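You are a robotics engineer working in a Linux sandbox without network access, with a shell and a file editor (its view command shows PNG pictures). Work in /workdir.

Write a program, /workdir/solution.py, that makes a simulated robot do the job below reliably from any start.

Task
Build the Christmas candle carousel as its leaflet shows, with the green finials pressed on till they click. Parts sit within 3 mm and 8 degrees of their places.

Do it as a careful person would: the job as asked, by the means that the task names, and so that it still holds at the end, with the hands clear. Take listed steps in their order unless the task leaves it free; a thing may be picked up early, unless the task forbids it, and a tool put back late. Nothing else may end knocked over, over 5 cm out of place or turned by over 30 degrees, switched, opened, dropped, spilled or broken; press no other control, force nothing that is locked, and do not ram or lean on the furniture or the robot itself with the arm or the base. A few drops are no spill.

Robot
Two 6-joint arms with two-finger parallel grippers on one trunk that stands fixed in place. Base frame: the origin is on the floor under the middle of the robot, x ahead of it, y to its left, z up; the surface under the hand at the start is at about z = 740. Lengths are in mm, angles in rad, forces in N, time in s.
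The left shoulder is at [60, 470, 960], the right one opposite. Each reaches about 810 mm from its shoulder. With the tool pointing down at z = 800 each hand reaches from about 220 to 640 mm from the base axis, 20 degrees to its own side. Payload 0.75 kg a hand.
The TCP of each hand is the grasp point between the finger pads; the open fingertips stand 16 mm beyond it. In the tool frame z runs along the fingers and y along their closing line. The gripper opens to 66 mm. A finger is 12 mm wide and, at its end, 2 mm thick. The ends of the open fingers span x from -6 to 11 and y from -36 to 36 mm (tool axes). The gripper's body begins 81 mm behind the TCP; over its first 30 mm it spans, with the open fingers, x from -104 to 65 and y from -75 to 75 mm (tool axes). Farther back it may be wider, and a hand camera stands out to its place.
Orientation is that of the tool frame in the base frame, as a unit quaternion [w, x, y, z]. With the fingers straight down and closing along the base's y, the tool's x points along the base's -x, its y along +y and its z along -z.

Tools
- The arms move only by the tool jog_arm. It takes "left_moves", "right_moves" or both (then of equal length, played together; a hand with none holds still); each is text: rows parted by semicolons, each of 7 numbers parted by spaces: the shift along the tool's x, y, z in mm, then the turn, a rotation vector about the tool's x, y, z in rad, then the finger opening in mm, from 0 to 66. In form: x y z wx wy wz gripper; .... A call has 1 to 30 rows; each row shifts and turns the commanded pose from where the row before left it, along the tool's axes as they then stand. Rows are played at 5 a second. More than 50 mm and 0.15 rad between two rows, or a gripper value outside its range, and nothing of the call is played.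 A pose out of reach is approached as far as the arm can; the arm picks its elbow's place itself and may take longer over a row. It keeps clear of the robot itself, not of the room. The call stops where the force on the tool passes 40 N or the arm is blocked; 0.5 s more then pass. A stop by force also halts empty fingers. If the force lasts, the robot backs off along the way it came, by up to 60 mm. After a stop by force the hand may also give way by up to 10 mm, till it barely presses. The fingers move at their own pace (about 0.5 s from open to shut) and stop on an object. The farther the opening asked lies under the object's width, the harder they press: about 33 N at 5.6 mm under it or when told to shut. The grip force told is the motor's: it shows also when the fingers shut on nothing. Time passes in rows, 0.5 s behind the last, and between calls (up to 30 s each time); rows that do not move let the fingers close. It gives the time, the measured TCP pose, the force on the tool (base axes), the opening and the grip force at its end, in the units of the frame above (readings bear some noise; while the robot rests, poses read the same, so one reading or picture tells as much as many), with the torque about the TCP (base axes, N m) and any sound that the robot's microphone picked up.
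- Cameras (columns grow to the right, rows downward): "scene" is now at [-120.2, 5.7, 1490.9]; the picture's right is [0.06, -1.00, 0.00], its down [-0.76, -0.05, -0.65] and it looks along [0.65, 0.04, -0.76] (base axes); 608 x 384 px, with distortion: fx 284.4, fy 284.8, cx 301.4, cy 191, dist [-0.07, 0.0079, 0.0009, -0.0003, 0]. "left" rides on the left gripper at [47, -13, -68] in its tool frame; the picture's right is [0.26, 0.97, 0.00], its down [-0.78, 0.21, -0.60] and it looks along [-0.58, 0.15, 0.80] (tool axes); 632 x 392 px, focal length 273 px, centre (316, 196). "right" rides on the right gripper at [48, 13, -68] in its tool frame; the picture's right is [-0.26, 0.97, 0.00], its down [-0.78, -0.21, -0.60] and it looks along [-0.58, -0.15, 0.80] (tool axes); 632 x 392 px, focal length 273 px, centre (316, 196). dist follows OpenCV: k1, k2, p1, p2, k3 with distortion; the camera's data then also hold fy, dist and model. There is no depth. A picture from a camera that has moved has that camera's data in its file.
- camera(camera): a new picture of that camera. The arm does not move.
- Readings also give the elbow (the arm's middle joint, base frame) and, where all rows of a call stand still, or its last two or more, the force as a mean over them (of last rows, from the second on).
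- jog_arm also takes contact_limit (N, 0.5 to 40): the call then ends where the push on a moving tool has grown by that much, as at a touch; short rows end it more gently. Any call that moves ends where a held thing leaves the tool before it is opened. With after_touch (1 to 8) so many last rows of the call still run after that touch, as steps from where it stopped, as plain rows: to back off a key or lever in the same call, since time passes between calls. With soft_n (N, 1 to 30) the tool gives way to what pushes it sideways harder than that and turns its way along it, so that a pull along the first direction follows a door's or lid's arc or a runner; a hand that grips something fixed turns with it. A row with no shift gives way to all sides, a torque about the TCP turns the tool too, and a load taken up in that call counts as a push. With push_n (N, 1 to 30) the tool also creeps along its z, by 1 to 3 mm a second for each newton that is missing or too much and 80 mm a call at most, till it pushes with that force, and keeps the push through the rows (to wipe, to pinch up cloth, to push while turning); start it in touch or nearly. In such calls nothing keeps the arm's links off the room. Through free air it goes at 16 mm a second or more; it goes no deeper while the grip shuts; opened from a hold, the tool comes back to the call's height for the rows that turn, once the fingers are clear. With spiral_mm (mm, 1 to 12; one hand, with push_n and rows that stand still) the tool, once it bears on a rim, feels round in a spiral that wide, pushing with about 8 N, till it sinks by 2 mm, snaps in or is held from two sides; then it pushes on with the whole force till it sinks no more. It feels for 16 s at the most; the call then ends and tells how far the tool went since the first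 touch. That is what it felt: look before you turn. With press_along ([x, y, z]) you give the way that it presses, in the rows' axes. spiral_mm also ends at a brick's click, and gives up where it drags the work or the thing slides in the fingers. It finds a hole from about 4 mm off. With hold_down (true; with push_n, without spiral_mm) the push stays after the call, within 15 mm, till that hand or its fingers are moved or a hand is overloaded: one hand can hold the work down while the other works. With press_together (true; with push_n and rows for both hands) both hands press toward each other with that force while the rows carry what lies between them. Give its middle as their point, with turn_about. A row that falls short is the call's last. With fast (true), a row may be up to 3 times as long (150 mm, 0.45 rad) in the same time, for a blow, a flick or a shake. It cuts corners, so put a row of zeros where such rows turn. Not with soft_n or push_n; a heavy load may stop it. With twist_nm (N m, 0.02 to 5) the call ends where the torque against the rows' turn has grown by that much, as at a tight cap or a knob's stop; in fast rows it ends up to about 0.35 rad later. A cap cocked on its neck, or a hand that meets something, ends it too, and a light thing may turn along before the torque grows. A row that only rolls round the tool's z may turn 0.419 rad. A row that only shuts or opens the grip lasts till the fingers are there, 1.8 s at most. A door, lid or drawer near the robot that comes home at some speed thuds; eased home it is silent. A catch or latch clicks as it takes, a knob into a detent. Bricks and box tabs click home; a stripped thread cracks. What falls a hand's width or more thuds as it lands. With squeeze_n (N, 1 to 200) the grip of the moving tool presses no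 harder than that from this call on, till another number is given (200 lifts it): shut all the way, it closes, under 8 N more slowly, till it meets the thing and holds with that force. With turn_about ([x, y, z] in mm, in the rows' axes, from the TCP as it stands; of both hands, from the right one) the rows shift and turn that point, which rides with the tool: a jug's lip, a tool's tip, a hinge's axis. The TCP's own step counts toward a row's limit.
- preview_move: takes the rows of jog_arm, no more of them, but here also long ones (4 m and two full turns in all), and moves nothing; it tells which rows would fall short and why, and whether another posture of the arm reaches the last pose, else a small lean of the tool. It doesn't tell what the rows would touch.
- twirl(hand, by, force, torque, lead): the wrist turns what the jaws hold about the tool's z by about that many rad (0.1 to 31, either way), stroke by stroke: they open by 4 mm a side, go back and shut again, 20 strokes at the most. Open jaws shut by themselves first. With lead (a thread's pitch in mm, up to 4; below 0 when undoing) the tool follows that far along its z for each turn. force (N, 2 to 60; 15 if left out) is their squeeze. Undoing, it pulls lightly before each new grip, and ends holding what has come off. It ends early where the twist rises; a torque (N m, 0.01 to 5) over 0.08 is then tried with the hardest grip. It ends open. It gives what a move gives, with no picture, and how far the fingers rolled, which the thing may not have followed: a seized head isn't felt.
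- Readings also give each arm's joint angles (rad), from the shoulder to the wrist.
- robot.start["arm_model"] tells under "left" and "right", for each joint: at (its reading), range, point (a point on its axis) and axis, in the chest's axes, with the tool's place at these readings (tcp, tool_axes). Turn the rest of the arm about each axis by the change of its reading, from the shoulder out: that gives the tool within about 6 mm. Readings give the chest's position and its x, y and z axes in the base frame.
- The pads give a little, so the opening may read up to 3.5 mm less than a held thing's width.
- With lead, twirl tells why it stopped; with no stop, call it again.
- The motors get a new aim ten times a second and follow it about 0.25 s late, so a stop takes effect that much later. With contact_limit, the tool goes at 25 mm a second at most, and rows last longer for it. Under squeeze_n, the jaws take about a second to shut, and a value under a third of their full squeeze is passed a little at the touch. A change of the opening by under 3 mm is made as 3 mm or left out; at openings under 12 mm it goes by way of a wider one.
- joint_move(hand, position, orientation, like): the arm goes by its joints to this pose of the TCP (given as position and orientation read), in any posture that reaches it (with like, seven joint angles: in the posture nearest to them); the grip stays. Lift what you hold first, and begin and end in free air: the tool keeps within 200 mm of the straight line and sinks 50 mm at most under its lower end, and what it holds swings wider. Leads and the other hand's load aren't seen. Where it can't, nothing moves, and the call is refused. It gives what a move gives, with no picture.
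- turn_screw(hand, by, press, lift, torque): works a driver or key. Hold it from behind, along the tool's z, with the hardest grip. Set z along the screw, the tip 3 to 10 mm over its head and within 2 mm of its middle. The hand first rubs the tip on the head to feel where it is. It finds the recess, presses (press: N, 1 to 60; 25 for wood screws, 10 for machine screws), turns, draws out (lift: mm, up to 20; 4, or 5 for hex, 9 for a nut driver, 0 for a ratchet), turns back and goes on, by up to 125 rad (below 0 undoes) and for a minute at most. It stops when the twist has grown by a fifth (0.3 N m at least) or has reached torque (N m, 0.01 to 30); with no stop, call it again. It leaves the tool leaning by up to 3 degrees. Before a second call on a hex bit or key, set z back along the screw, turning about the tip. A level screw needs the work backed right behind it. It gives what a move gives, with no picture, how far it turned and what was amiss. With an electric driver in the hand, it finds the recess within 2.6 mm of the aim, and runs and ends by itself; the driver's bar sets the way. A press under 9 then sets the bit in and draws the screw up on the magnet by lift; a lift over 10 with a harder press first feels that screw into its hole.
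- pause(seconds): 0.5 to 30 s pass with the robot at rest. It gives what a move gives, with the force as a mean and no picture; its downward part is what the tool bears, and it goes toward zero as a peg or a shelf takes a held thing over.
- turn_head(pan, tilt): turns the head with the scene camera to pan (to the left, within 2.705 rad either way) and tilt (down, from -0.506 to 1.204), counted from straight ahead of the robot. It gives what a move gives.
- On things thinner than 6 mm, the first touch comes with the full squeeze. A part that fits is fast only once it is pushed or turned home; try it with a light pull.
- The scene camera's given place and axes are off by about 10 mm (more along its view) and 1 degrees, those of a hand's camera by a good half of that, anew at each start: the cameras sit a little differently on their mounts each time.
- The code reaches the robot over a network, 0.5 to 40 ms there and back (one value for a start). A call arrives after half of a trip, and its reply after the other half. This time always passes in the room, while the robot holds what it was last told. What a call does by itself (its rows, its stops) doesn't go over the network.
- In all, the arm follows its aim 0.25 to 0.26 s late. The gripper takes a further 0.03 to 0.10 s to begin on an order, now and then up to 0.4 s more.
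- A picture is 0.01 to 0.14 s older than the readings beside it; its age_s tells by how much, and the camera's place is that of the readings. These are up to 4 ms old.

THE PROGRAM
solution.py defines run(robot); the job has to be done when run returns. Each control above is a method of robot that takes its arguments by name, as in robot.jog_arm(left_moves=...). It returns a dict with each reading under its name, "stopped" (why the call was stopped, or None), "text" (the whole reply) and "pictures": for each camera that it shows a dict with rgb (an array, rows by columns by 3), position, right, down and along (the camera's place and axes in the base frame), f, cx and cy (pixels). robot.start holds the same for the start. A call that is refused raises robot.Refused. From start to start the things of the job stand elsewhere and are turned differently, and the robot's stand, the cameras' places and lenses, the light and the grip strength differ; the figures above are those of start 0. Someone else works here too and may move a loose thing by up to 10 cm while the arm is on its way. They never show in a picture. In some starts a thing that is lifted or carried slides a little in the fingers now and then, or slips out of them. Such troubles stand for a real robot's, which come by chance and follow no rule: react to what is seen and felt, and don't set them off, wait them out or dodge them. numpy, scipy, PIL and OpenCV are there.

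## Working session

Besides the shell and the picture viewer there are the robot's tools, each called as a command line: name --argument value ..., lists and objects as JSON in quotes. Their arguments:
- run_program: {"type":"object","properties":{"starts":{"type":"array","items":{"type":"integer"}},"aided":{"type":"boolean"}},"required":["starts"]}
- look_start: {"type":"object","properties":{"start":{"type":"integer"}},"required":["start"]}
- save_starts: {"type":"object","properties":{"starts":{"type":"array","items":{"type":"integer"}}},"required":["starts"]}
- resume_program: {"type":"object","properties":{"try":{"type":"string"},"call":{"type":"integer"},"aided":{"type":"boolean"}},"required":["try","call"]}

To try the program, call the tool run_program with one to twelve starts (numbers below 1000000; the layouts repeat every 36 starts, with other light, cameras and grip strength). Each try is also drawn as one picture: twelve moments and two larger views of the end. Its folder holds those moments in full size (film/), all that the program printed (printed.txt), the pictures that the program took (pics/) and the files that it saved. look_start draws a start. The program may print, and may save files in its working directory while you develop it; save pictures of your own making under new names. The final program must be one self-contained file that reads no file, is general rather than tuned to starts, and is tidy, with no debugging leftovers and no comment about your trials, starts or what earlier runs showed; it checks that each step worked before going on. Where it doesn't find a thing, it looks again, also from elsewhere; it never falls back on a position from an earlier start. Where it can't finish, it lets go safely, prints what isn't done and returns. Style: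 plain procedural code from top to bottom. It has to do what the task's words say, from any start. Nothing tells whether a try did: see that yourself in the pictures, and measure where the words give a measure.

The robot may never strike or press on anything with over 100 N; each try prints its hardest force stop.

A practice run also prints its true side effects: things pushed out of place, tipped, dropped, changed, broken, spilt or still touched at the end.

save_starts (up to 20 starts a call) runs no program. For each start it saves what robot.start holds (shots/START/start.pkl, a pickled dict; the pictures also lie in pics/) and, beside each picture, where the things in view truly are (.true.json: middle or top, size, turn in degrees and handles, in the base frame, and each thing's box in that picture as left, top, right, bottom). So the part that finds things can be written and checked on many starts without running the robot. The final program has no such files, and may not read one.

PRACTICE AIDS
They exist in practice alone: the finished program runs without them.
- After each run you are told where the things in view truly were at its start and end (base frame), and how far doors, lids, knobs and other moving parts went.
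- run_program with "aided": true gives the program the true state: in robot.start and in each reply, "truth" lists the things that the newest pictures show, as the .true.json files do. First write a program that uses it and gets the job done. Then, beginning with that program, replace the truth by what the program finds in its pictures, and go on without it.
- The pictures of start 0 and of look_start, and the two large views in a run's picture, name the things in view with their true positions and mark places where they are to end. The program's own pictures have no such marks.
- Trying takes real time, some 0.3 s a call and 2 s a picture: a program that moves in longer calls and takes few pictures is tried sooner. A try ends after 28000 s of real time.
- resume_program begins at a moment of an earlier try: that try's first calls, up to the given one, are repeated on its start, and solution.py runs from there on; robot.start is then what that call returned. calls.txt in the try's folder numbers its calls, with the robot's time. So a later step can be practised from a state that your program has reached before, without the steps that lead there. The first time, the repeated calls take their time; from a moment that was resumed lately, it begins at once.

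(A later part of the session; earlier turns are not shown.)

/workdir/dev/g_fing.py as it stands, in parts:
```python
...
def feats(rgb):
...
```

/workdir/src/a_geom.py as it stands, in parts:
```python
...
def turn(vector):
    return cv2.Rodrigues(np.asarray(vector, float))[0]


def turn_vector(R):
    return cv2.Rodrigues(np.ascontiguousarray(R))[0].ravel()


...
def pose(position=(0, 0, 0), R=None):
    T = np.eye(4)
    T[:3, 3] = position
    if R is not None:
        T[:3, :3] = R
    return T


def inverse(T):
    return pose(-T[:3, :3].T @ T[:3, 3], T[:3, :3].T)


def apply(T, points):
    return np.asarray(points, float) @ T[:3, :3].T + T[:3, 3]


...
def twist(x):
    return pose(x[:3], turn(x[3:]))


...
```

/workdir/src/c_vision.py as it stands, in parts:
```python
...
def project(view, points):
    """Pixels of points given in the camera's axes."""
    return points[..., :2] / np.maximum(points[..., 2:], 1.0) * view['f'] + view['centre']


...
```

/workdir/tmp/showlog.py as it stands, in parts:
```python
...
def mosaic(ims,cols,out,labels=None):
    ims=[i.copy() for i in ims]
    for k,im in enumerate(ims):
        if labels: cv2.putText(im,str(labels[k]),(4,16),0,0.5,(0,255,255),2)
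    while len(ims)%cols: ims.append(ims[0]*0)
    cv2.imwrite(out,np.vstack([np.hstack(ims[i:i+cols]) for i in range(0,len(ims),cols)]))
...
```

```bash
cd /workdir && cat tmp/kin.py tmp/mot0.py tmp/head0.py; cat dev/g_base.py; cat tmp/showlog.py
```

```text
import numpy as np
from scipy.spatial.transform import Rotation as Rot
SIDE={'left':1.0,'right':-1.0}
UPPER=np.array([59.55,0,300.]);FORE,HAND=300.0,199.75
def rz(a): c,s=np.cos(a),np.sin(a); return np.array([[c,-s,0],[s,c,0],[0,0,1]])
def ry(a): c,s=np.cos(a),np.sin(a); return np.array([[c,0,s],[0,1,0],[-s,0,c]])
def rx(a): c,s=np.cos(a),np.sin(a); return np.array([[1,0,0],[0,c,-s],[0,s,c]])
def canon(h,q):
    s=-SIDE[h]; return np.array([s*q[0],q[1],q[3],s*q[4],q[5],s*q[6]])
def chain(h,q):
    S=np.array([60,470*SIDE[h],960.])
    R1=rz(q[0]);R2=R1@ry(q[1]);E=S+R2@UPPER;R3=R2@ry(q[2]);W=E+R3[:,2]*FORE
    R4=R3@rz(q[3]);R5=R4@ry(q[4]);R=R5@rz(q[5]);P=W+R[:,2]*HAND
    return P,R,np.array([S,S,E,W,W,W]),np.array([R1[:,2],R1[:,1],R1[:,1],R3[:,2],R4[:,1],R[:,2]])
def jac(h,q):
    P,R,pts,ax=chain(h,q); return np.r_[np.cross(ax,P-pts).T,ax.T]
def wrap(a): return (a+np.pi)%(2*np.pi)-np.pi
def ik(h,P,R,flip=False):
    W=P-R[:,2]*HAND-np.array([60,470*SIDE[h],960.])
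    q0=np.arctan2(W[1],W[0]);r=np.hypot(W[0],W[1]);d=np.hypot(r,W[2]);U=np.linalg.norm(UPPER);off=np.arctan2(UPPER[0],UPPER[2])
    bend=np.arccos(np.clip((d*d-U*U-FORE*FORE)/(2*U*FORE),-1,1))
    q1=np.arctan2(r,W[2])-np.arctan2(FORE*np.sin(bend),U+FORE*np.cos(bend))-off;q2=bend+off
    M=(rz(q0)@ry(q1+q2)).T@R
    q4=np.arccos(np.clip(M[2,2],-1,1));q3=np.arctan2(M[1,2],M[0,2]);q5=np.arctan2(M[2,1],-M[2,0])
    if flip: q3,q4,q5=wrap(q3+np.pi),-q4,wrap(q5+np.pi)
    return np.array([q0,q1,q2,q3,q4,q5])
CAM={'left':(np.array([47,-13,-68.]),np.array([[0.2588,0.9659,0],[-0.776,0.208,-0.596],[-0.576,0.154,0.803]]).T),
     'right':(np.array([48,13,-68.]),np.array([[-0.2588,0.9659,0],[-0.776,-0.208,-0.596],[-0.576,-0.154,0.803]]).T)}
def gravity(h,q):
    P,R,pts,ax=chain(h,q)
    out=np.zeros(6)
    for m,p,n in ((0.8,pts[3]+R[:,2]*90,6),(0.75,(pts[2]+pts[3])/2,3),(0.8,pts[1]*0.3+pts[2]*0.7,2)):
        out[:n]+=(np.cross(p-pts[:n],[0,0,-m*0.00981])*ax[:n]).sum(1)
    return out
def lead(h,q,d):
    t=gravity(h,q)
    mid=np.array([0,-4.3,0,0,-0.3,0])-t*np.array([0,2.85,1.45,13,6,0])
    band=np.array([2.3,10.2,4.6,2.1,3.9,1.2])+np.abs(t)*np.array([0,1.45,0,0,0,0])
    return (mid+d*band)/1000
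ST={}
LOG=[]
def note(r):
    for h in SIDE:
        if h+'_position' in r:
            ST.setdefault(h,{}).update(q=canon(h,r[h+'_joint angles']),width=r[h+'_gripper_width'],F=np.array(r[h+'_contact_force']))
    return r
def init(robot):
    note(robot.start)
    for h in SIDE:
        q=ST[h]['q'];P,R=chain(h,q+lead(h,q,0))[:2]
        note(robot.joint_move(hand=h,position=list(map(float,P)),orientation=list(map(float,qR(R))),like=robot.start[h+'_joint angles']))
        ST[h].update(P=P,R=R,grip=66)
def play(robot,h,qs,**kw):
    s=ST[h];rows=[]
    for q in qs:
        P,R=chain(h,q)[:2];w=Rot.from_matrix(s['R'].T@R).as_rotvec()
        n=int(max(np.linalg.norm(P-s['P'])/49,np.linalg.norm(w)/0.148))+1;dP=(P-s['P'])/n
        for i in range(n):
            rows.append(' '.join('%.5f'%v for v in np.r_[s['R'].T@dP,w/n,s['grip']]))
            s['P']=s['P']+dP;s['R']=s['R']@Rot.from_rotvec(w/n).as_matrix()
    for i in range(0,len(rows),30):
        r=note(robot.jog_arm(**{h+'_moves':';'.join(rows[i:i+30])},**kw))
        if r['stopped']: print('STOPPED',r['stopped'])
    return r
def go(robot,h,P,R,step=30,**kw):
    s=ST[h];P0,R0=chain(h,s['q'])[:2];w=Rot.from_matrix(R0.T@R).as_rotvec();P=np.array(P,float)
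    n=int(max(np.linalg.norm(P-P0)/step,np.linalg.norm(w)/0.1))+2
    u=np.arange(1,n+1)/n;u=0.5*u+0.5*(1-np.cos(np.pi*u))/2
    qs=[s['q']]+[ik(h,P0+(P-P0)*k,R0@Rot.from_rotvec(w*k).as_matrix()) for k in u]
    d=np.clip(np.diff(qs,axis=0)/0.0005,-1,1);d=np.r_[d[:1],d]
    r=play(robot,h,[q+lead(h,q,k) for q,k in zip(qs,d)],**kw)
    s['err']=(s['q']-qs[-1])*1000;s['perr']=chain(h,s['q'])[0]-P
    return r
def grip(robot,h,g,**kw):
    ST[h]['grip']=g
    return note(robot.jog_arm(**{h+'_moves':'0 0 0 0 0 0 %g'%g},**kw))
def shot(robot,h,tag=''):
    r=robot.camera(camera=h);p=dict(r['pictures'][h]);p['tag']=tag;p['hand']=h;p['truth']=r.get('truth')
    if h in ST: p['q']=ST[h]['q'].copy();p['width']=ST[h]['width'];p['err']=ST[h].get('err');p['perr']=ST[h].get('perr')
    LOG.append(p);return p
def look(robot,h,X,yaw,pitch,dist,roll=0,tag='',ang=20):
    R=ori(yaw,pitch,roll);c=CAM[h][0];a=np.radians(ang);u=-c[:2]/np.linalg.norm(c[:2])
    P=np.array(X)-R@(c+dist*np.r_[u*np.sin(a),np.cos(a)])
    go(robot,h,P,R);return shot(robot,h,tag)
def raw(h,q):
    s=-SIDE[h]; return [float(v) for v in (s*q[0],q[1],0,q[2],s*q[3],q[4],s*q[5])]
def jm(robot,h,P,R):
    s=ST[h];P=np.array(P,float)
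    q=min((ik(h,P,R,f) for f in (False,True)),key=lambda q:np.abs(q[[3,5]]).sum())
    qc=q+lead(h,q,np.sign(q-s['q']));Pc,Rc=chain(h,qc)[:2]
    try: r=note(robot.joint_move(hand=h,position=list(map(float,Pc)),orientation=list(map(float,qR(Rc))),like=raw(h,qc)))
    except robot.Refused as e: print('refused',e,q); return
    if r['stopped']: print('STOPPED',r['stopped'])
    s.update(P=Pc,R=Rc);s['err']=(s['q']-q)*1000;s['perr']=chain(h,s['q'])[0]-P
    return r
def look(robot,h,X,yaw,pitch,dist,roll=0,tag='',ang=20):
    R=ori(yaw,pitch,roll);c=CAM[h][0];a=np.radians(ang);u=-c[:2]/np.linalg.norm(c[:2])
    P=np.array(X)-R@(c+dist*np.r_[u*np.sin(a),np.cos(a)])
    jm(robot,h,P,R);note(robot.pause(seconds=0.5));return shot(robot,h,tag)
import numpy as np, cv2, pickle, time
from scipy.spatial.transform import Rotation as Rot
np.set_printoptions(precision=3,suppress=True,linewidth=200)
def Rq(q): return Rot.from_quat([q[1],q[2],q[3],q[0]]).as_matrix()
def qR(R):
    q=Rot.from_matrix(R).as_quat(); return [q[3],q[0],q[1],q[2]]
DOWN=np.diag([-1.,1,-1])
def ori(yaw=0,pitch=0,roll=0):
    return Rot.from_euler('z',yaw,degrees=True).as_matrix()@Rot.from_euler('y',-pitch,degrees=True).as_matrix()@DOWN@Rot.from_euler('z',roll,degrees=True).as_matrix()
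from common import *
def mk(x):
    L=[(0,0,[(0,0,GREEN),(x['Rg']-1,0),(x['Rg'],1),(x['Rg'],x['hg']-1),(x['R'],x['hg'],WOOD),(x['R'],x['h']-1),(x['R']-1,x['h']),(0,x['h'])])]
    def cup(r,ri,h,c): return [(0,x['h'],c),(r,x['h']),(r,h),(ri,h),(ri,x['h'])]
    L+=[(0,0,cup(x['rb'],x['rbi'],x['hb'],BRASS))]
    L+=[(a,b,cup(x['rs'],x['rsi'],x['hs'],WOOD)) for a,b in ring(75,4,45)]
    L+=[(a,b,cup(x['rc'],x['rci'],x['hc'],BRASS)) for a,b in ring(x['Rc'],4)]
    return make_shape(L)
x=dict(Rg=106.6,hg=9.7,R=103.7,h=17.7,rb=14,hb=30.7,rbi=4.2,rs=11.6,hs=30.7,rsi=5.3,rc=10.4,hc=31,rci=8.3,Rc=90.3)
if __name__=='__main__':
    L=[p for p in pickle.load(open('/workdir/runs/008_start0/log.pkl','rb')) if p['tag']=='base']
    base=node(pose([492,110,740],rz(np.radians(3))),mk(x))
    V=[vw(p) for p in L]
    for rnd in range(3):
        for v in V:
            if v.get('sh',0)<0.7:
                best=(0,None)
                for k in range(6):
                    v['T']=vw(v['p'])['T'];B=base['T']
                    v['T']=B@pose(R=rz(np.radians([0,-3,3][k%3])))@inverse(B)@v['T']@pose([0,0,[0,10][k//3]])
                    aim(v,[base],[TABLE],45)
                    fit([v],[base],[(v,[15,15,15,.1,.1,.1])],[TABLE],reaches=(10,8,6,6,4,4,3,2))
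                    if base['share']>=best[0]: best=(base['share'],v['T'])
                v['sh'],v['T']=best
        x=shapefit(mk,x,[(v,base,[TABLE],v,[15,15,15,.1,.1,.1]) for v in V if v['sh']>0.5],iters=4)
    for v in V: fit([v],[base],[(v,[15,15,15,.1,.1,.1])],[TABLE],reaches=(3,2,2));v['sh']=base['share']
    pickle.dump([(v['p']['hand'],v['p']['q'],v['T'],v['sh']) for v in V],open('basecams.pkl','wb'))
    mosaic([draw(V[i],[base],[TABLE],700,'auto')[:560] for i in (2,8)],2,'/workdir/tmp/a.png')
import sys,cv2,numpy as np,pickle
def mosaic(ims,cols,out,labels=None):
    ims=[i.copy() for i in ims]
    for k,im in enumerate(ims):
        if labels: cv2.putText(im,str(labels[k]),(4,16),0,0.5,(0,255,255),2)
    while len(ims)%cols: ims.append(ims[0]*0)
    cv2.imwrite(out,np.vstack([np.hstack(ims[i:i+cols]) for i in range(0,len(ims),cols)]))
if __name__=='__main__':
    L=pickle.load(open(sys.argv[1]+'/log.pkl','rb'));sc=float(sys.argv[2]);cols=int(sys.argv[3]);idx=list(map(int,sys.argv[4:]))
    mosaic([cv2.resize(L[i]['rgb'][::-1,::-1,::-1],(int(632*sc),int(392*sc)),interpolation=cv2.INTER_CUBIC if sc>1 else cv2.INTER_AREA) for i in idx],cols,'/workdir/tmp/a.png',['%d %s'%(i,L[i]['tag']) for i in idx])
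```

View /workdir/start0/pics/000_scene.png

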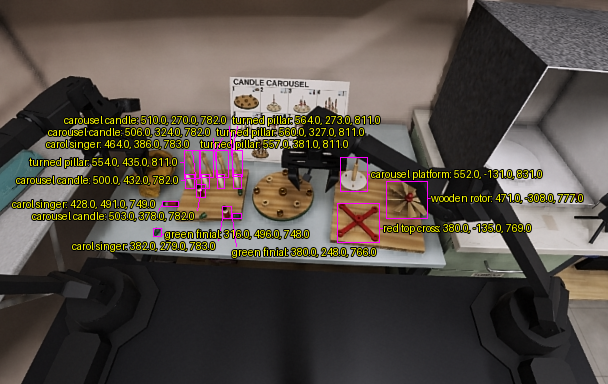

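```bash
cd /workdir && python3 -c "
import pickle
for r in ('007','008','009'):
    L=pickle.load(open(f'runs/{r}_start0/log.pkl','rb'))
    print(r,[(i,p['tag'],p['hand'][0]) for i,p in enumerate(L)])
"; python3 tmp/showlog.py runs/007_start0 0.8 3 0 2 4 6 13 15 27 30 31; cat dev/g_parts2.py dev/g_fing.py dev/g_arm2.py; cat shots/0/pics/*scene.true.json | head -c 2500
```

```text
007 [(0, 'cross', 'r'), (1, 'cross', 'r'), (2, 'cross', 'r'), (3, 'cross', 'r'), (4, 'plat', 'r'), (5, 'plat', 'r'), (6, 'plat', 'r'), (7, 'rotor', 'r'), (8, 'rotor', 'r'), (9, 'base', 'r'), (10, 'base', 'r'), (11, 'base', 'r'), (12, 'base', 'r'), (13, 'fin', 'l'), (14, 'fin', 'l'), (15, 'sing', 'l'), (16, 'sing', 'l'), (17, 'sing', 'l'), (18, 'pil', 'l'), (19, 'pil', 'l'), (20, 'sing', 'l'), (21, 'base', 'l'), (22, 'base', 'l'), (23, 'base', 'l'), (24, 'base', 'l'), (25, 'base', 'l'), (26, 'base', 'l'), (27, 'grip', 'l'), (28, 'grip', 'l'), (29, 'grip', 'l'), (30, 'grip', 'l'), (31, 'grip', 'l')]
008 [(0, 'rotor', 'r'), (1, 'rotor', 'r'), (2, 'rotor', 'r'), (3, 'base', 'r'), (4, 'base', 'r'), (5, 'base', 'r'), (6, 'base', 'r'), (7, 'sing', 'l'), (8, 'pil', 'l'), (9, 'pil', 'l'), (10, 'sing', 'l'), (11, 'base', 'l'), (12, 'base', 'l'), (13, 'base', 'l'), (14, 'base', 'l'), (15, 'base', 'l'), (16, 'base', 'l'), (17, 'base', 'l'), (18, 'base', 'l'), (19, 'base', 'l'), (20, 'base', 'l'), (21, 'base', 'l'), (22, 'base', 'l'), (23, 'base', 'l'), (24, 'base', 'l'), (25, 'base', 'l'), (26, 'base', 'l'), (27, 'base', 'l'), (28, 'base', 'l'), (29, 'base', 'l'), (30, 'base', 'l'), (31, 'base', 'l'), (32, 'base', 'l')]
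009 [(0, 'hand', 'r'), (1, 'hand', 'r'), (2, 'hand', 'r'), (3, 'hand', 'r'), (4, 'hand', 'r')]
from common import *
A=pickle.load(open('/workdir/runs/007_start0/log.pkl','rb'));B=pickle.load(open('/workdir/runs/008_start0/log.pkl','rb'))
import kin
C0=pose([48.6,-12,-67.2],turn(turn_vector(np.array([[0.257,0.966,0],[-0.776,0.206,-0.596],[-0.576,0.153,0.803]]).T)))@twist([2,1,15,.011,-.008,.008])
def V(p):
    v=vw(p)
    if p['hand']=='left': v['T']=pose(*kin.chain('left',p['q']+[.004,.0088,-.005,-.003,.044,.048])[:2])@C0
    else: v['T']=v['T']@pose([0,0,-8])
    return v
def unwarp(v,t,z0,z1,r,sc):
    T=inverse(world(v))@world(t);eye=inverse(T)[:3,3];u=unit([eye[0],eye[1],0]);w=np.cross([0,0,1],u)
    Z,R=np.meshgrid(np.arange(z1,z0,-1/sc),np.arange(-r,r,1/sc),indexing='ij')
    px=project(v,apply(T,R[...,None]*w+Z[...,None]*np.array([0,0,1.])))
    im=cv2.remap(v['rgb'][:,:,::-1],px.astype(np.float32),None,cv2.INTER_CUBIC)
    im=(255*(im/255)**0.7).astype(np.uint8)
    for z in range(int(z0//5*5),int(z1)+1,5):
        y=int((z1-z)*sc);cv2.line(im,(0,y),(10,y),(255,255,0),1)
        if z%10==0: cv2.putText(im,str(z),(12,y+4),0,.4,(255,255,0),1)
    e=edges_of(v,t,[t],1.5);P=e['local'];d=P-eye;P=eye+d*(-(eye@u)/(d@u))[:,None]
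    for p in P: cv2.circle(im,(int((p@w+r)*sc),int((z1-p[2])*sc)),1,(0,255,0),-1)
    return cv2.copyMakeBorder(im[:760],0,max(0,760-len(im)),0,0,cv2.BORDER_CONSTANT)
CS=[10,10,10,.01,.01,.01]
def run(mk,x,items,reach=25):
    G=[]
    for p,T in items:
        t=node(T,mk(x));v=V(p);aim(v,[t],[],reach);fit([v],[t],[(v,CS)],reaches=(10,8,6,6,4,4,3,2));G.append((v,t,[],v,CS))
    x=shapefit(mk,x,G,6,1.5,reach=4,verbose=False);x=shapefit(mk,x,G,6,1);return x,G
def lying(c,yaw,tilt,h):
    a=np.radians(yaw);b=np.radians(tilt);z=np.array([np.cos(a)*np.sin(b),np.sin(a)*np.sin(b),np.cos(b)]);return along_axis(np.array(c)-z*h/2,z)
def singer(x): return make_shape([(0,0,[(0,0,RED),(9.5,0),(x['r1'],x['z1']),(x['r2'],x['z2'],WHITE),(x['r3'],x['z2']+.8),(x['r3'],x['z3']-.8),(x['r4'],x['z3'],WOOD),(x['r5'],x['z5']),(x['r5'],x['z5']+2.5),(x['r5']-1.3,x['z6'],BLACK),(x['r7'],x['z6']),(x['r7'],x['z7']),(x['r8'],x['z7']),(x['r9'],50),(0,50)])])
def finial(x): return make_shape([(0,0,[(0,0,GREEN),(8.5,0),(x['r1'],x['z1']),(x['r2'],x['z2']),(x['r3'],x['z3']),(x['r4'],x['z4']),(0,x['H'])])])
def pillar(x): return make_shape([(0,0,[(0,11,WOOD),(x['r0'],11),(x['r0'],x['z0']),(x['r1'],x['z1']),(x['r2'],x['z2']),(x['r2b'],x['z2b']),(x['r3'],x['z3']),(x['r4'],x['z4']),(x['r5'],x['z5']),(x['r6'],x['z6']),(x['r7'],x['z7']),(9,x['z8']),(9,x['z9']),(x['rp'],x['z9']),(x['rp'],127.5),(x['rp']-1.5,129),(0,129)])])
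def candle(x): return make_shape([(0,0,[(0,12,WHITE),(7,12),(7,x['z1']),(x['r2'],x['z2']),(0,x['z2']+.5)])])
def rotor(x): return make_shape([(0,0,[(0,0,RED),(x['r0'],0),(x['r0'],x['z0']),(x['r1'],x['z1']),(8,x['z2']),(x['r3'],x['z3']),(0,x['H'])])])
if __name__=='__main__':
  ims=[]
  x,G=run(singer,dict(r1=8.5,z1=26,r2=6.5,z2=28.5,r3=7.5,z3=32.5,r4=4,r5=6,z5=35.5,z6=41,r7=7.8,z7=42.3,r8=5,r9=5.5),[(B[7],pose([464,386,758])),(B[10],pose([382,279,758])),(A[15],lying([428,491,749],92,91.5,50)),(A[16],lying([428,491,749],92,91.5,50))])
  ims+=[unwarp(*G[i][:2],-3,54,12,13) for i in(0,2)]
  x,G=run(finial,dict(r1=8.3,z1=11,r2=5,z2=14,r3=6.3,z3=17,r4=3.5,z4=22,H=24),[(A[13],lying([316,496,748],160,99,24)),(A[14],lying([316,496,748],160,99,24))],40)
  ims+=[unwarp(*G[i][:2],-3,28,12,13) for i in(0,1)]
  x,G=run(pillar,dict(r0=9,z0=15,r1=6,z1=21,r2=7.5,z2=30,r2b=7.5,z2b=40,r3=5.5,z3=58,r4=6.3,z4=72,r5=8,z5=79,r6=7.8,z6=100,r7=6.5,z7=104,z8=109,z9=111,rp=3.7),[(B[8],pose([557,381,747])),(B[8],pose([560,327,747])),(B[9],pose([557,381,747])),(B[7],pose([560,327,747]))])
  ims+=[unwarp(*G[i][:2],3,133,15,5.8) for i in(1,2)]
  x,G=run(candle,dict(z1=61,r2=2.5,z2=68),[(B[7],pose([500,432,746])),(A[16],pose([500,432,746])),(A[16],pose([503,378,746]))])
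  ims+=[unwarp(*G[i][:2],3,80,12,8) for i in(0,)]
  x,G=run(rotor,dict(r0=12,z0=16,r1=8.3,z1=18,z2=31,r3=5,z3=35,H=37),[(B[i],pose([471,-308,758])) for i in range(3)],45)
  ims+=[unwarp(*G[i][:2],-3,42,16,7) for i in(2,)]
  cv2.imwrite('/workdir/tmp/a.png',np.hstack(ims))
from common import *
CAM={h:pose([48.8,-12.5*s,-67.7],turn(turn_vector(np.array([[0.257*s,0.966,0],[-0.776,0.206*s,-0.596],[-0.576,0.153*s,0.803]]).T))) for h,s in(('left',1),('right',-1))}
def feats(rgb):
    g=cv2.GaussianBlur(rgb,(0,0),.8).astype(int)
    dark=((g.max(2)<62)&(g.max(2)-g.min(2)<20)).astype(np.uint8)
    C=sorted([c[:,0] for c in cv2.findContours(dark,cv2.RETR_EXTERNAL,cv2.CHAIN_APPROX_NONE)[0] if cv2.contourArea(c)>8000],key=lambda c:c[:,0].mean())
    if len(C)!=2: return
    out=[]
    for c,s in zip(C,(1,-1)):
        k=np.argmax(s*c[:,0]-0.6*c[:,1]);c=np.roll(c,130-k,0)[:260:2];out.append(c[(c[:,1]<388)&(c[:,0]>3)&(c[:,0]<628)])
    return out
V=dict(f=273.4,centre=np.array([315.5,195.5]))
def res(x,y,h,F):
    T=inverse(CAM[h]@twist(y));out=[]
    for s,c in zip((-1,1),F):
        x0,t0,x1,xm1,t1,i1=x
        pts=[(sx*hx,s*(33+(t if o else i)),z) for sx in(-1,1) for o in(0,1) for hx,t,i,z in((x0,t0,0,16),((x1 if sx>0 else xm1),t1,i1,-30))]
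        E=ConvexHull(project(V,apply(T,pts))).equations;out.append((c@E[:,:2].T+E[:,2]).max(1)+0.7)
    return np.concatenate(out)
G=[]
for s in range(36):
    d=pickle.load(open(f'/workdir/shots/{s}/start.pkl','rb'))
    for h in CAM:
        F=feats(d['pictures'][h]['rgb'])
        if F: G.append([h,F,np.zeros(6),s])

x=np.array([5.5,1,20,21,14,2.]);S=np.array([8,8,15,.01,.01,.01])
rob=lambda r,k: np.sign(r)*np.sqrt(np.log1p((r/k)**2))
import scipy.sparse as sp
G0=G
for rnd in range(3):
  for g in G0:
    r=least_squares(lambda y:np.r_[rob(res(x,y*S,g[0],g[1]),8)/2,y],np.zeros(6));g[2]=r.x*S;g[4:]=[np.percentile(np.abs(res(x,g[2],g[0],g[1])),90)]
  G=sorted(G0,key=lambda g:g[-1])[:24]
  def allres(z): return np.concatenate([np.r_[rob(res(z[:6],z[6+6*i:12+6*i]*S,g[0],g[1]),1)/3,z[6+6*i:12+6*i]] for i,g in enumerate(G)])
  n=[len(res(x,g[2],g[0],g[1]))+6 for g in G];SP=sp.hstack([np.ones((sum(n),6)),sp.block_diag([np.ones((k,6)) for k in n])])
  r=least_squares(allres,np.r_[x,np.concatenate([g[2]/S for g in G])],jac_sparsity=SP,max_nfev=60,x_scale='jac');x=r.x[:6]
  print(len(G0),r.x[:6],np.percentile(np.abs(r.fun),[50,90])*3);Y=r.x[6:].reshape(-1,6)*S*[1,1,1,1e3,1e3,1e3];print(Y.mean(0),Y.std(0))
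print([(g[0],g[3],y) for g,y in zip(G,Y) if g[3]<1])
from common import *
import kin
exec(open('/workdir/tmp/mot0.py').read().split('def lead')[0].replace('chain(','kin.chain('))
D=[d for d in pickle.load(open('basecams.pkl','rb')) if d[0]=='left']
B0=pose([492,110,740],rz(np.radians(3)))
C0=pose([48.6,-12,-67.2],turn(turn_vector(np.array([[0.257,0.966,0],[-0.776,0.206,-0.596],[-0.576,0.153,0.803]]).T)))
names=['off%d'%i for i in range(6)]+['comp%d'%i for i in range(6)]+['cam%d'%i for i in range(6)]+['base%d'%i for i in range(6)]+['scale']+['gb%d'%i for i in range(6)]+['db%d'%i for i in range(6)]+['gain%d'%i for i in range(6)]+['L%d_%d'%(j,i) for j in range(5) for i in range(6)]+['sin%d'%i for i in range(6)]+['cos%d'%i for i in range(6)]
sig=np.r_[[.04]*6,.01,.005,.005,.05,.05,.05,[10]*3,[.02]*3,50,50,20,.03,.03,.2,.05,[.02]*12,[.03]*6,([10]*3+[.03]*3)*5,[.03]*12]
G=[gravity('left',d[1]) for d in D]
def pred(x,q,dq,t):
    q=q+x[:6]+x[6:12]*t+x[25:31]*np.tanh(t/0.05)+x[31:37]*np.sign(dq)+x[37:43]*q+x[73:79]*np.sin(q)+x[79:85]*np.cos(q)
    E=[twist(x[43+6*j:49+6*j]) for j in range(5)]
    return pose([60,470,960],rz(q[0]))@E[0]@pose(R=ry(q[1]))@pose([59.55,0,300])@E[1]@pose(R=ry(q[2]))@pose([0,0,300])@E[2]@pose(R=rz(q[3]))@E[3]@pose(R=ry(q[4]))@pose([0,0,199.75])@E[4]@pose(R=rz(q[5]))@C0@twist(x[12:18])
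def errs(x):
    B=B0@twist(x[18:24]);out=[];ql=D[0][1]
    for (h,q,T,sh),t in zip(D,G):
        M=inverse(T)@B0;M[:3,3]*=1+x[24]
        out.append(between(B,pred(x,q,q-ql,t)@M));ql=q
    return np.array(out)
def solve(use):
    def full(y): x=np.zeros(len(sig));x[use]=y*sig[use];return x
    r=least_squares(lambda y:np.r_[(errs(full(y))/[.7,.7,.7,.002,.002,.002]).ravel(),y],np.zeros(len(use)),max_nfev=5);return r.cost,full(r.x)
use=[names.index(n) for n in 'off0 off1 off2 off3 off4 off5 cam0 cam1 cam2 cam3 cam4 cam5 base0 base1 base5 scale'.split()]
for k in range(6):
    c,x=solve(use);print(round(c),errs(x).std(0)*[1,1,1,1e3,1e3,1e3],{names[i]:round(float(x[i]),4) for i in use} if k in(2,5) else '')
    R=sorted((solve(use+[i])[0],names[i]) for i in range(len(sig)) if i not in use);print('  ',[(round(a),b) for a,b in R[:4]]);use.append(names.index(R[0][1]))
{"time_s": 0.0, "things": [{"name": "turned pillar", "centre": [554.0, 435.0, 811.0], "size": [18.0, 18.0, 129.0], "yaw": -87.0, "tilt": 0, "foot_top_z": [747.0, 876.0], "box": [184, 150, 199, 178]}, {"name": "carousel candle", "centre": [500.0, 432.0, 782.0], "size": [14.0, 14.0, 73.0], "yaw": -87.0, "tilt": 0, "foot_top_z": [746.0, 819.0], "box": [185, 174, 194, 188]}, {"name": "turned pillar", "centre": [557.0, 381.0, 811.0], "size": [18.0, 18.0, 129.0], "yaw": -87.0, "tilt": 0, "foot_top_z": [747.0, 876.0], "box": [200, 150, 213, 177]}, {"name": "carousel candle", "centre": [503.0, 378.0, 782.0], "size": [14.0, 14.0, 73.0], "yaw": -87.0, "tilt": 0, "foot_top_z": [746.0, 819.0], "box": [201, 174, 209, 188]}, {"name": "turned pillar", "centre": [560.0, 327.0, 811.0], "size": [18.0, 18.0, 129.0], "yaw": -87.0, "tilt": 0, "foot_top_z": [747.0, 876.0], "box": [216, 150, 228, 177]}, {"name": "carousel candle", "centre":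 [506.0, 324.0, 782.0], "size": [14.0, 14.0, 73.0], "yaw": -87.0, "tilt": 0, "foot_top_z": [746.0, 819.0], "box": [217, 174, 224, 188]}, {"name": "turned pillar", "centre": [564.0, 273.0, 811.0], "size": [18.0, 18.0, 129.0], "yaw": -87.0, "tilt": 0, "foot_top_z": [747.0, 876.0], "box": [232, 150, 242, 176]}, {"name": "carousel candle", "centre": [510.0, 270.0, 782.0], "size": [14.0, 14.0, 73.0], "yaw": -87.0, "tilt": 0, "foot_top_z": [746.0, 819.0], "box": [233, 174, 241, 188]}, {"name": "carol singer", "centre": [464.0, 386.0, 783.0], "size": [19.0, 19.0, 50.0], "yaw": -158.0, "tilt": 0, "foot_top_z": [758.0, 808.0], "box": [196, 184, 205, 197]}, {"name": "carol singer", "centre": [428.0, 491.0, 749.0], "size": [19.0, 19.0, 50.0], "yaw": 1.0, "tilt": 91, "foot_top_z": [737.0, 761.0], "box": [162, 201, 178, 206]}, {"name": "carol singer", "centre": [382.0, 279.0, 783.0], "size": [19.0, 19.0, 50.0], "yaw": -100.0, "tilt": 0, "foot_top_z": [758.0, 808.0], "box": [222, 206, 231, 218]}, {"name": "carousel platform", "centre": [552.0, -131.0, 831.0], "size": [92.0, 92.0, 169.0], "yaw": -95.0, "tilt": 0, "foot_top_z": [747.0, 916.0], "box": [340, 157, 367, 191]}, {"name": "red top cross", "centre": [380.0, -135.0, 769.0], "size": [126.0, 126.0, 22.0], "yaw": -95.0, "tilt": 0, "foot_top_z": [758.0, 780.0], "box": [337, 203, 379, 242]}, {"name": "wooden rotor", "centre": [471.0, -308.0, 777.0], "size": [148.0, 148.0, 37.0], "yaw": -90.0, "tilt": 1, "foot_top_z": [756.0, 798.0], "box": [386, 181, 427, 218]}, {"name": "green finial", "centre": [316.0, 4
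```

View /workdir/tmp/a.png

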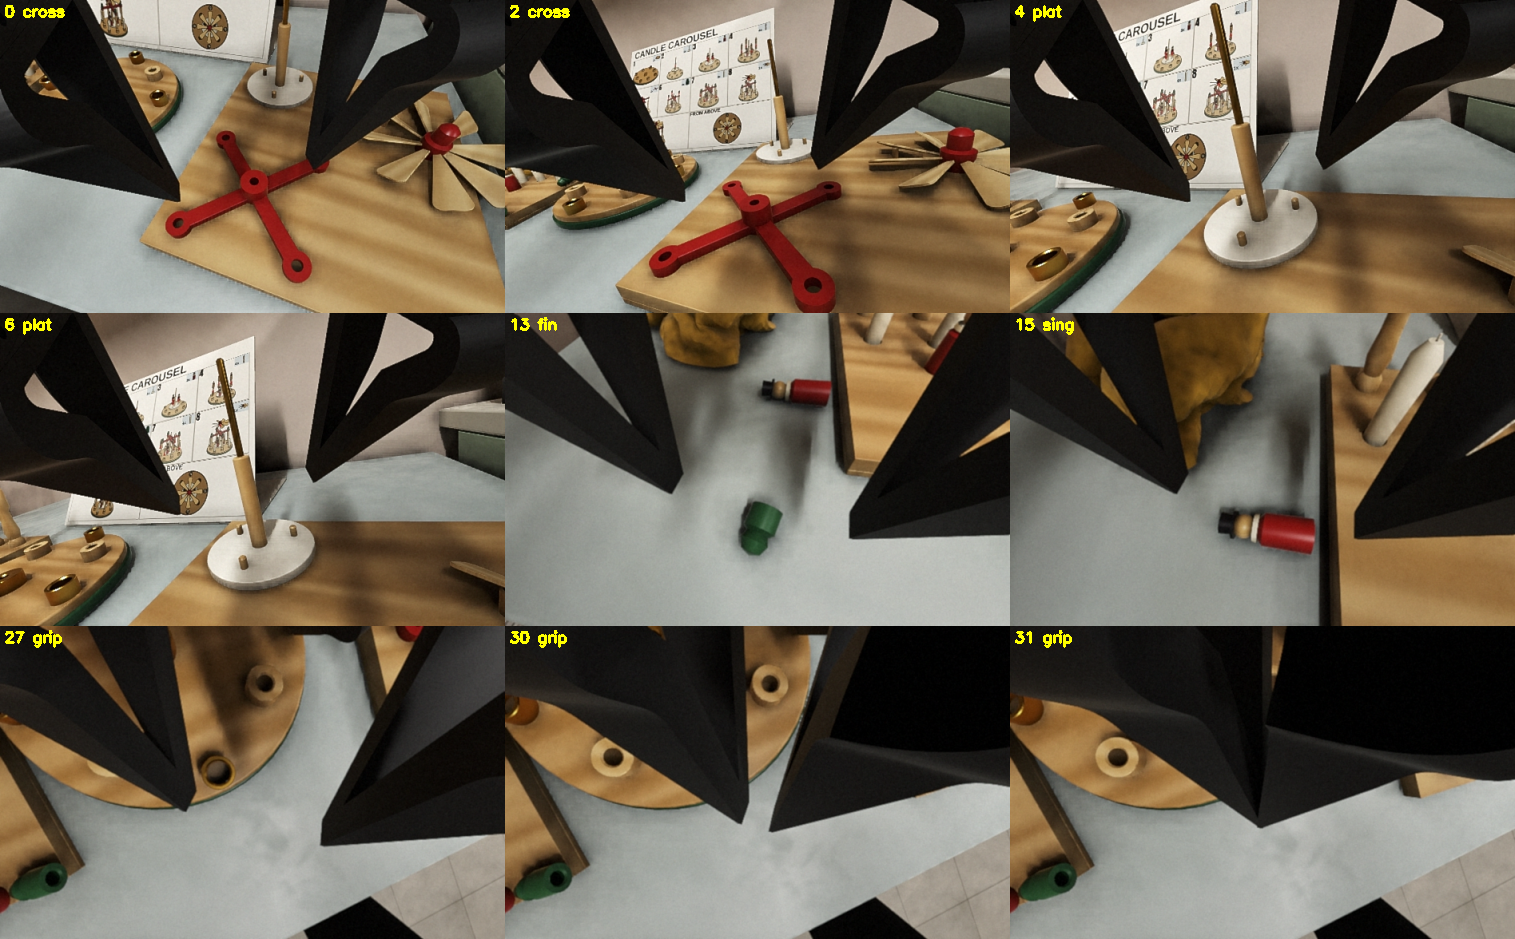

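```bash
cd /workdir/dev && export OMP_NUM_THREADS=1 && cat > g_fing3.py <<'E'
from common import *
CAM={h:pose([48.8,-12.5*s,-67.7],turn(turn_vector(np.array([[0.257*s,0.966,0],[-0.776,0.206*s,-0.596],[-0.576,0.153*s,0.803]]).T))) for h,s in(('left',1),('right',-1))}
V=dict(f=273.4,centre=np.array([315.5,195.5]))
A=pickle.load(open('/workdir/runs/007_start0/log.pkl','rb'))
print([(i,A[i]['width']) for i in (13,27,28,29,30,31)])
near=[(-33,200,110),(33,423,166),(-25,229,117),(25,399,160),(-15,266,127),(15,368,152),(-9,287,132),(9,348,149),(-5,300,135),(5,336,144)]
far=[(-33,200,140),(33,408,189),(-25,227,150),(25,387,185),(-15,260,160),(15,355,180),(9,339,173),(5,327,170)]
for D in near,far:
    D=np.array(D,float)
    def res(x):
        T=inverse(CAM['left']@twist([2,1,15,0,0,0]))
        y=D[:,0]+np.sign(D[:,0])*x[5]
        P=np.c_[x[0]+x[3]*y,x[1]+y,x[2]+x[4]*y]
        return np.r_[(project(V,apply(T,P))-D[:,1:]).ravel(),x[3:5]/0.02]
    r=least_squares(res,[0,0,16,0,0,0]);print(r.x,r.fun.std())
ims=[]
for i in (13,28,30):
    im=A[i]['rgb'][80:300,150:480,::-1];im=(255*(im/255)**0.45).astype(np.uint8);ims.append(cv2.resize(im,None,fx=2.3,fy=2.3,interpolation=cv2.INTER_CUBIC))
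im=A[29]['rgb'][:,:,::-1];im=(255*(im/255)**0.45).astype(np.uint8);ims.append(cv2.resize(im,ims[0].shape[1::-1]))
mosaic(ims,2,'/workdir/tmp/a.png')
E
python3 g_fing3.py
```

```text
[(13, 66.0), (27, 50.0), (28, 30.0), (29, 18.0), (30, 10.0), (31, 0.0)]
[ 7.09  1.48 16.72 -0.   -0.01  0.29] 0.45726361636241747
[-2.73  1.51 17.02  0.   -0.    0.3 ] 1.3583365399422727
```

View /workdir/tmp/a.png

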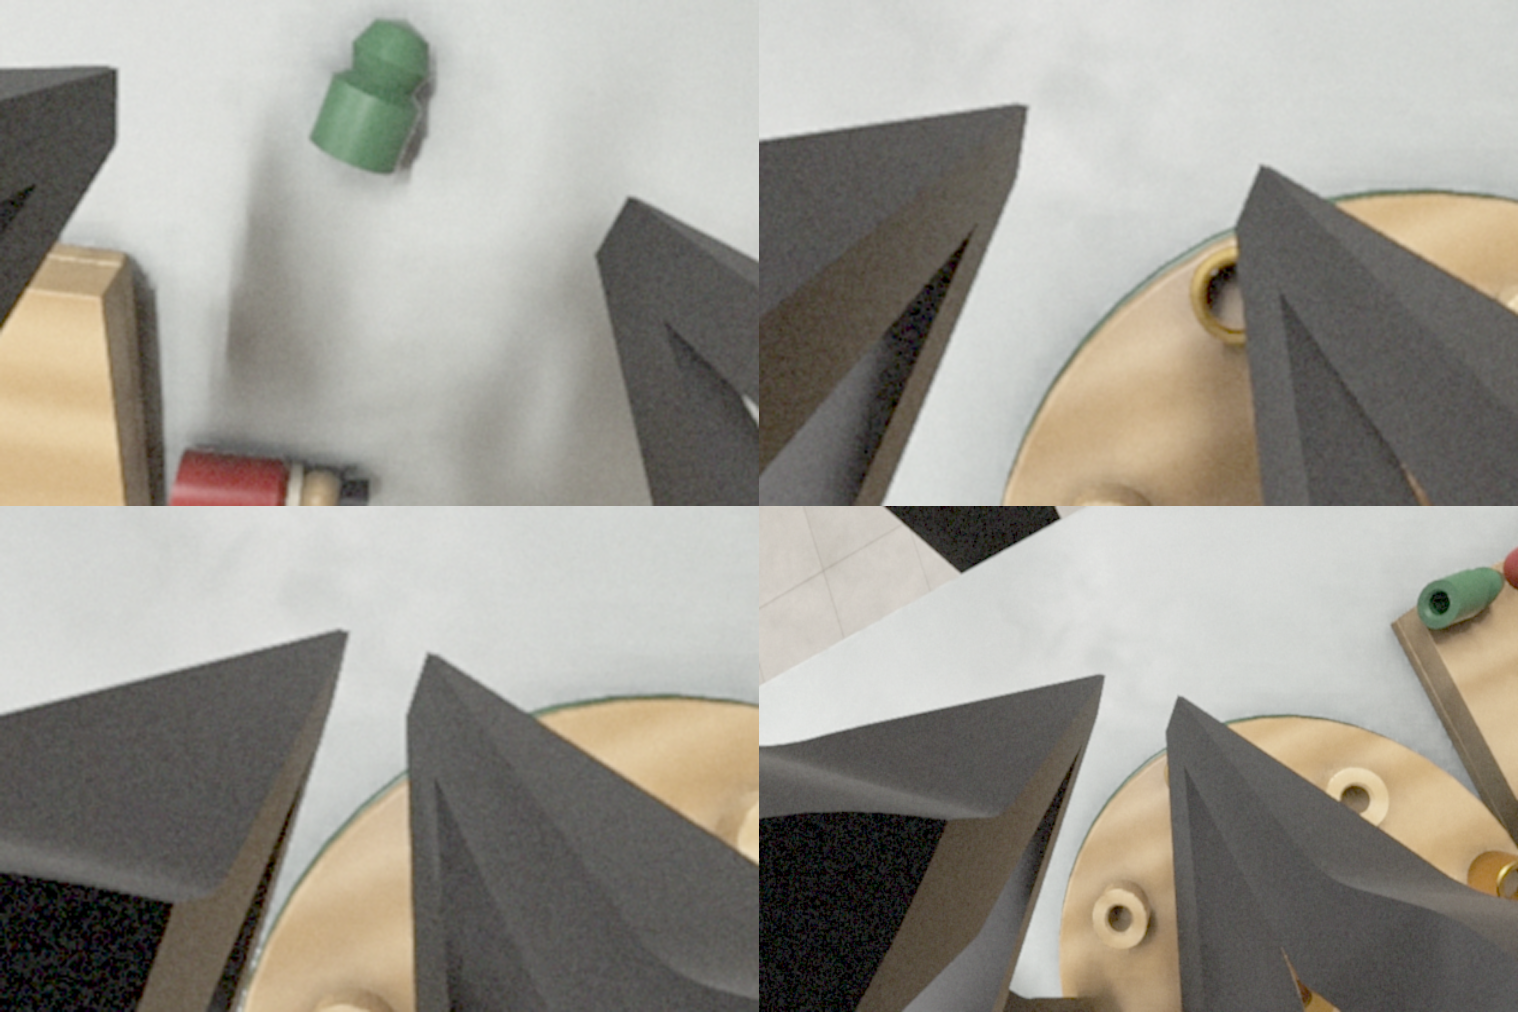

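```bash
cd /workdir/dev && export OMP_NUM_THREADS=1 && cat > g_fing4.py <<'E'
exec(open('g_fing.py').read().split('def res')[0])
def res(x,y,h,F,w=66):
    T=inverse(CAM[h]@twist(y));out=[]
    for s,c in zip((-1,1),F):
        x0,t0,x1,xm1,t1,i1,xo=x
        pts=[(2.5+sx*(hx+(xo if o and z<0 else 0)),s*(w/2+(t if o else i)),z) for sx in(-1,1) for o in(0,1) for hx,t,i,z in((x0,t0,0,16),((x1 if sx>0 else xm1),t1,i1,-30))]
        E=ConvexHull(project(V,apply(T,pts))).equations;out.append((c@E[:,:2].T+E[:,2]).max(1)+0.7)
    return np.concatenate(out)
A=pickle.load(open('/workdir/runs/007_start0/log.pkl','rb'))
G=[(feats(A[i]['rgb']),A[i]['width']) for i in (13,14,27,28,29,30)];G=[g for g in G if g[0]]
rob=lambda r,k: np.sign(r)*np.sqrt(np.log1p((r/k)**2))
for sig in ([9,9,9,9,9,9,.01],[9,9,9,9,9,.01,.01],[9,9,9,9,9,9,9]):
  z0=z=np.r_[4.9,1.5,20,20,20,0,0,2,1,15,0,0,0]
  for k in (10,3,1):
    r=least_squares(lambda z:np.r_[np.concatenate([rob(res(z[:7],z[7:],'left',F,w),k) for F,w in G]),(z-z0)/np.r_[sig,8,8,15,.005,.005,.005]],z);z=r.x
  print(len(G),r.cost,z[:10],z[10:]*1000,np.percentile(np.abs(r.fun),[50,90]))
E
python3 g_fing4.py
```

```text
5 224.58838426576838 [ 4.82  1.61 13.97 21.28 23.47  4.99 -0.    0.47  0.97 14.49] [ 0.33  1.03 -2.75] [0.36 0.88]
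5 694.1289604158151 [ 4.65  1.5  14.63 11.97 21.04  0.01  0.    1.99  1.52 14.69] [  5.27 -15.82  -4.01] [0.45 1.93]
5 207.62552660723057 [ 4.82  1.65 18.53 21.58 24.06  5.11 -4.79  0.16  0.9  14.46] [-0.29  4.82 -3.19] [0.34 0.86]
```

```bash
cd /workdir && python3 tmp/showlog.py runs/008_start0 1.2 2 0 2 8 12; cat dev/g_parts.py | head -20
```

```text
from common import *
A=pickle.load(open('/workdir/runs/007_start0/log.pkl','rb'));B=pickle.load(open('/workdir/runs/008_start0/log.pkl','rb'))
FLOOR=node(pose([500,0,748]),make_shape(boxes=[(pose(),(400,600,10),WOOD)]))
CS=[20,20,20,.08,.08,.08]
def V(p):
    v=vw(p);v['T']=v['T']@pose([0,0,17 if p['hand']=='left' else -8]);return v
def cross(x):
    L=[(0,0,[(0,0,RED),(x['rh'],0),(x['rh'],x['hh']),(x['ri'],x['hh']),(x['ri'],0)])]
    L+=[(a,b,[(0,0,RED),(x['re'],0),(x['re'],x['he']),(x['rei'],x['he']),(x['rei'],0)]) for a,b in ring(75,4,45)]
    return make_shape(L,[(pose(R=rz(np.radians(45+90*k)))@pose([38,0,x['ha']/2]),(30,x['w'],x['ha']/2),RED) for k in range(4)])
ims=[]
x=dict(rh=11,hh=22,ri=3.7,re=10,he=8,rei=4.5,ha=8,w=6)
t=node(pose([380,-135,758],rz(np.radians(-95))),cross(x));G=[]
for p in A[:4]:
    v=V(p);aim(v,[t],[FLOOR],45);fit([v],[t],[(v,CS)],[FLOOR],reaches=(12,10,8,6,6,4,4,3,2));G.append((v,t,[FLOOR],v,CS))
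x=shapefit(cross,x,G,12,3);print(2*(75/2**.5+x['re']));ims+=[draw(G[i][0],[t],[FLOOR],600,'auto') for i in(0,2)]
def plat(x):
    L=[(0,0,[(0,-x['t'],WHITE),(46,-x['t']),(46,0),(x['rs'],0,WOOD),(x['rs'],x['hs']-1),(x['rs']-1,x['hs']),(x['rr'],x['hs'],BRASS),(x['rr'],x['H']-1),(x['rr']-1,x['H']),(0,x['H'])])]
    L+=[(a,b,[(0,0,WOOD),(x['rp'],0),(x['rp'],x['hp']-1),(x['rp']-1,x['hp']),(0,x['hp'])]) for a,b in ring(x['Rp'],3)]
    return make_shape(L)
```

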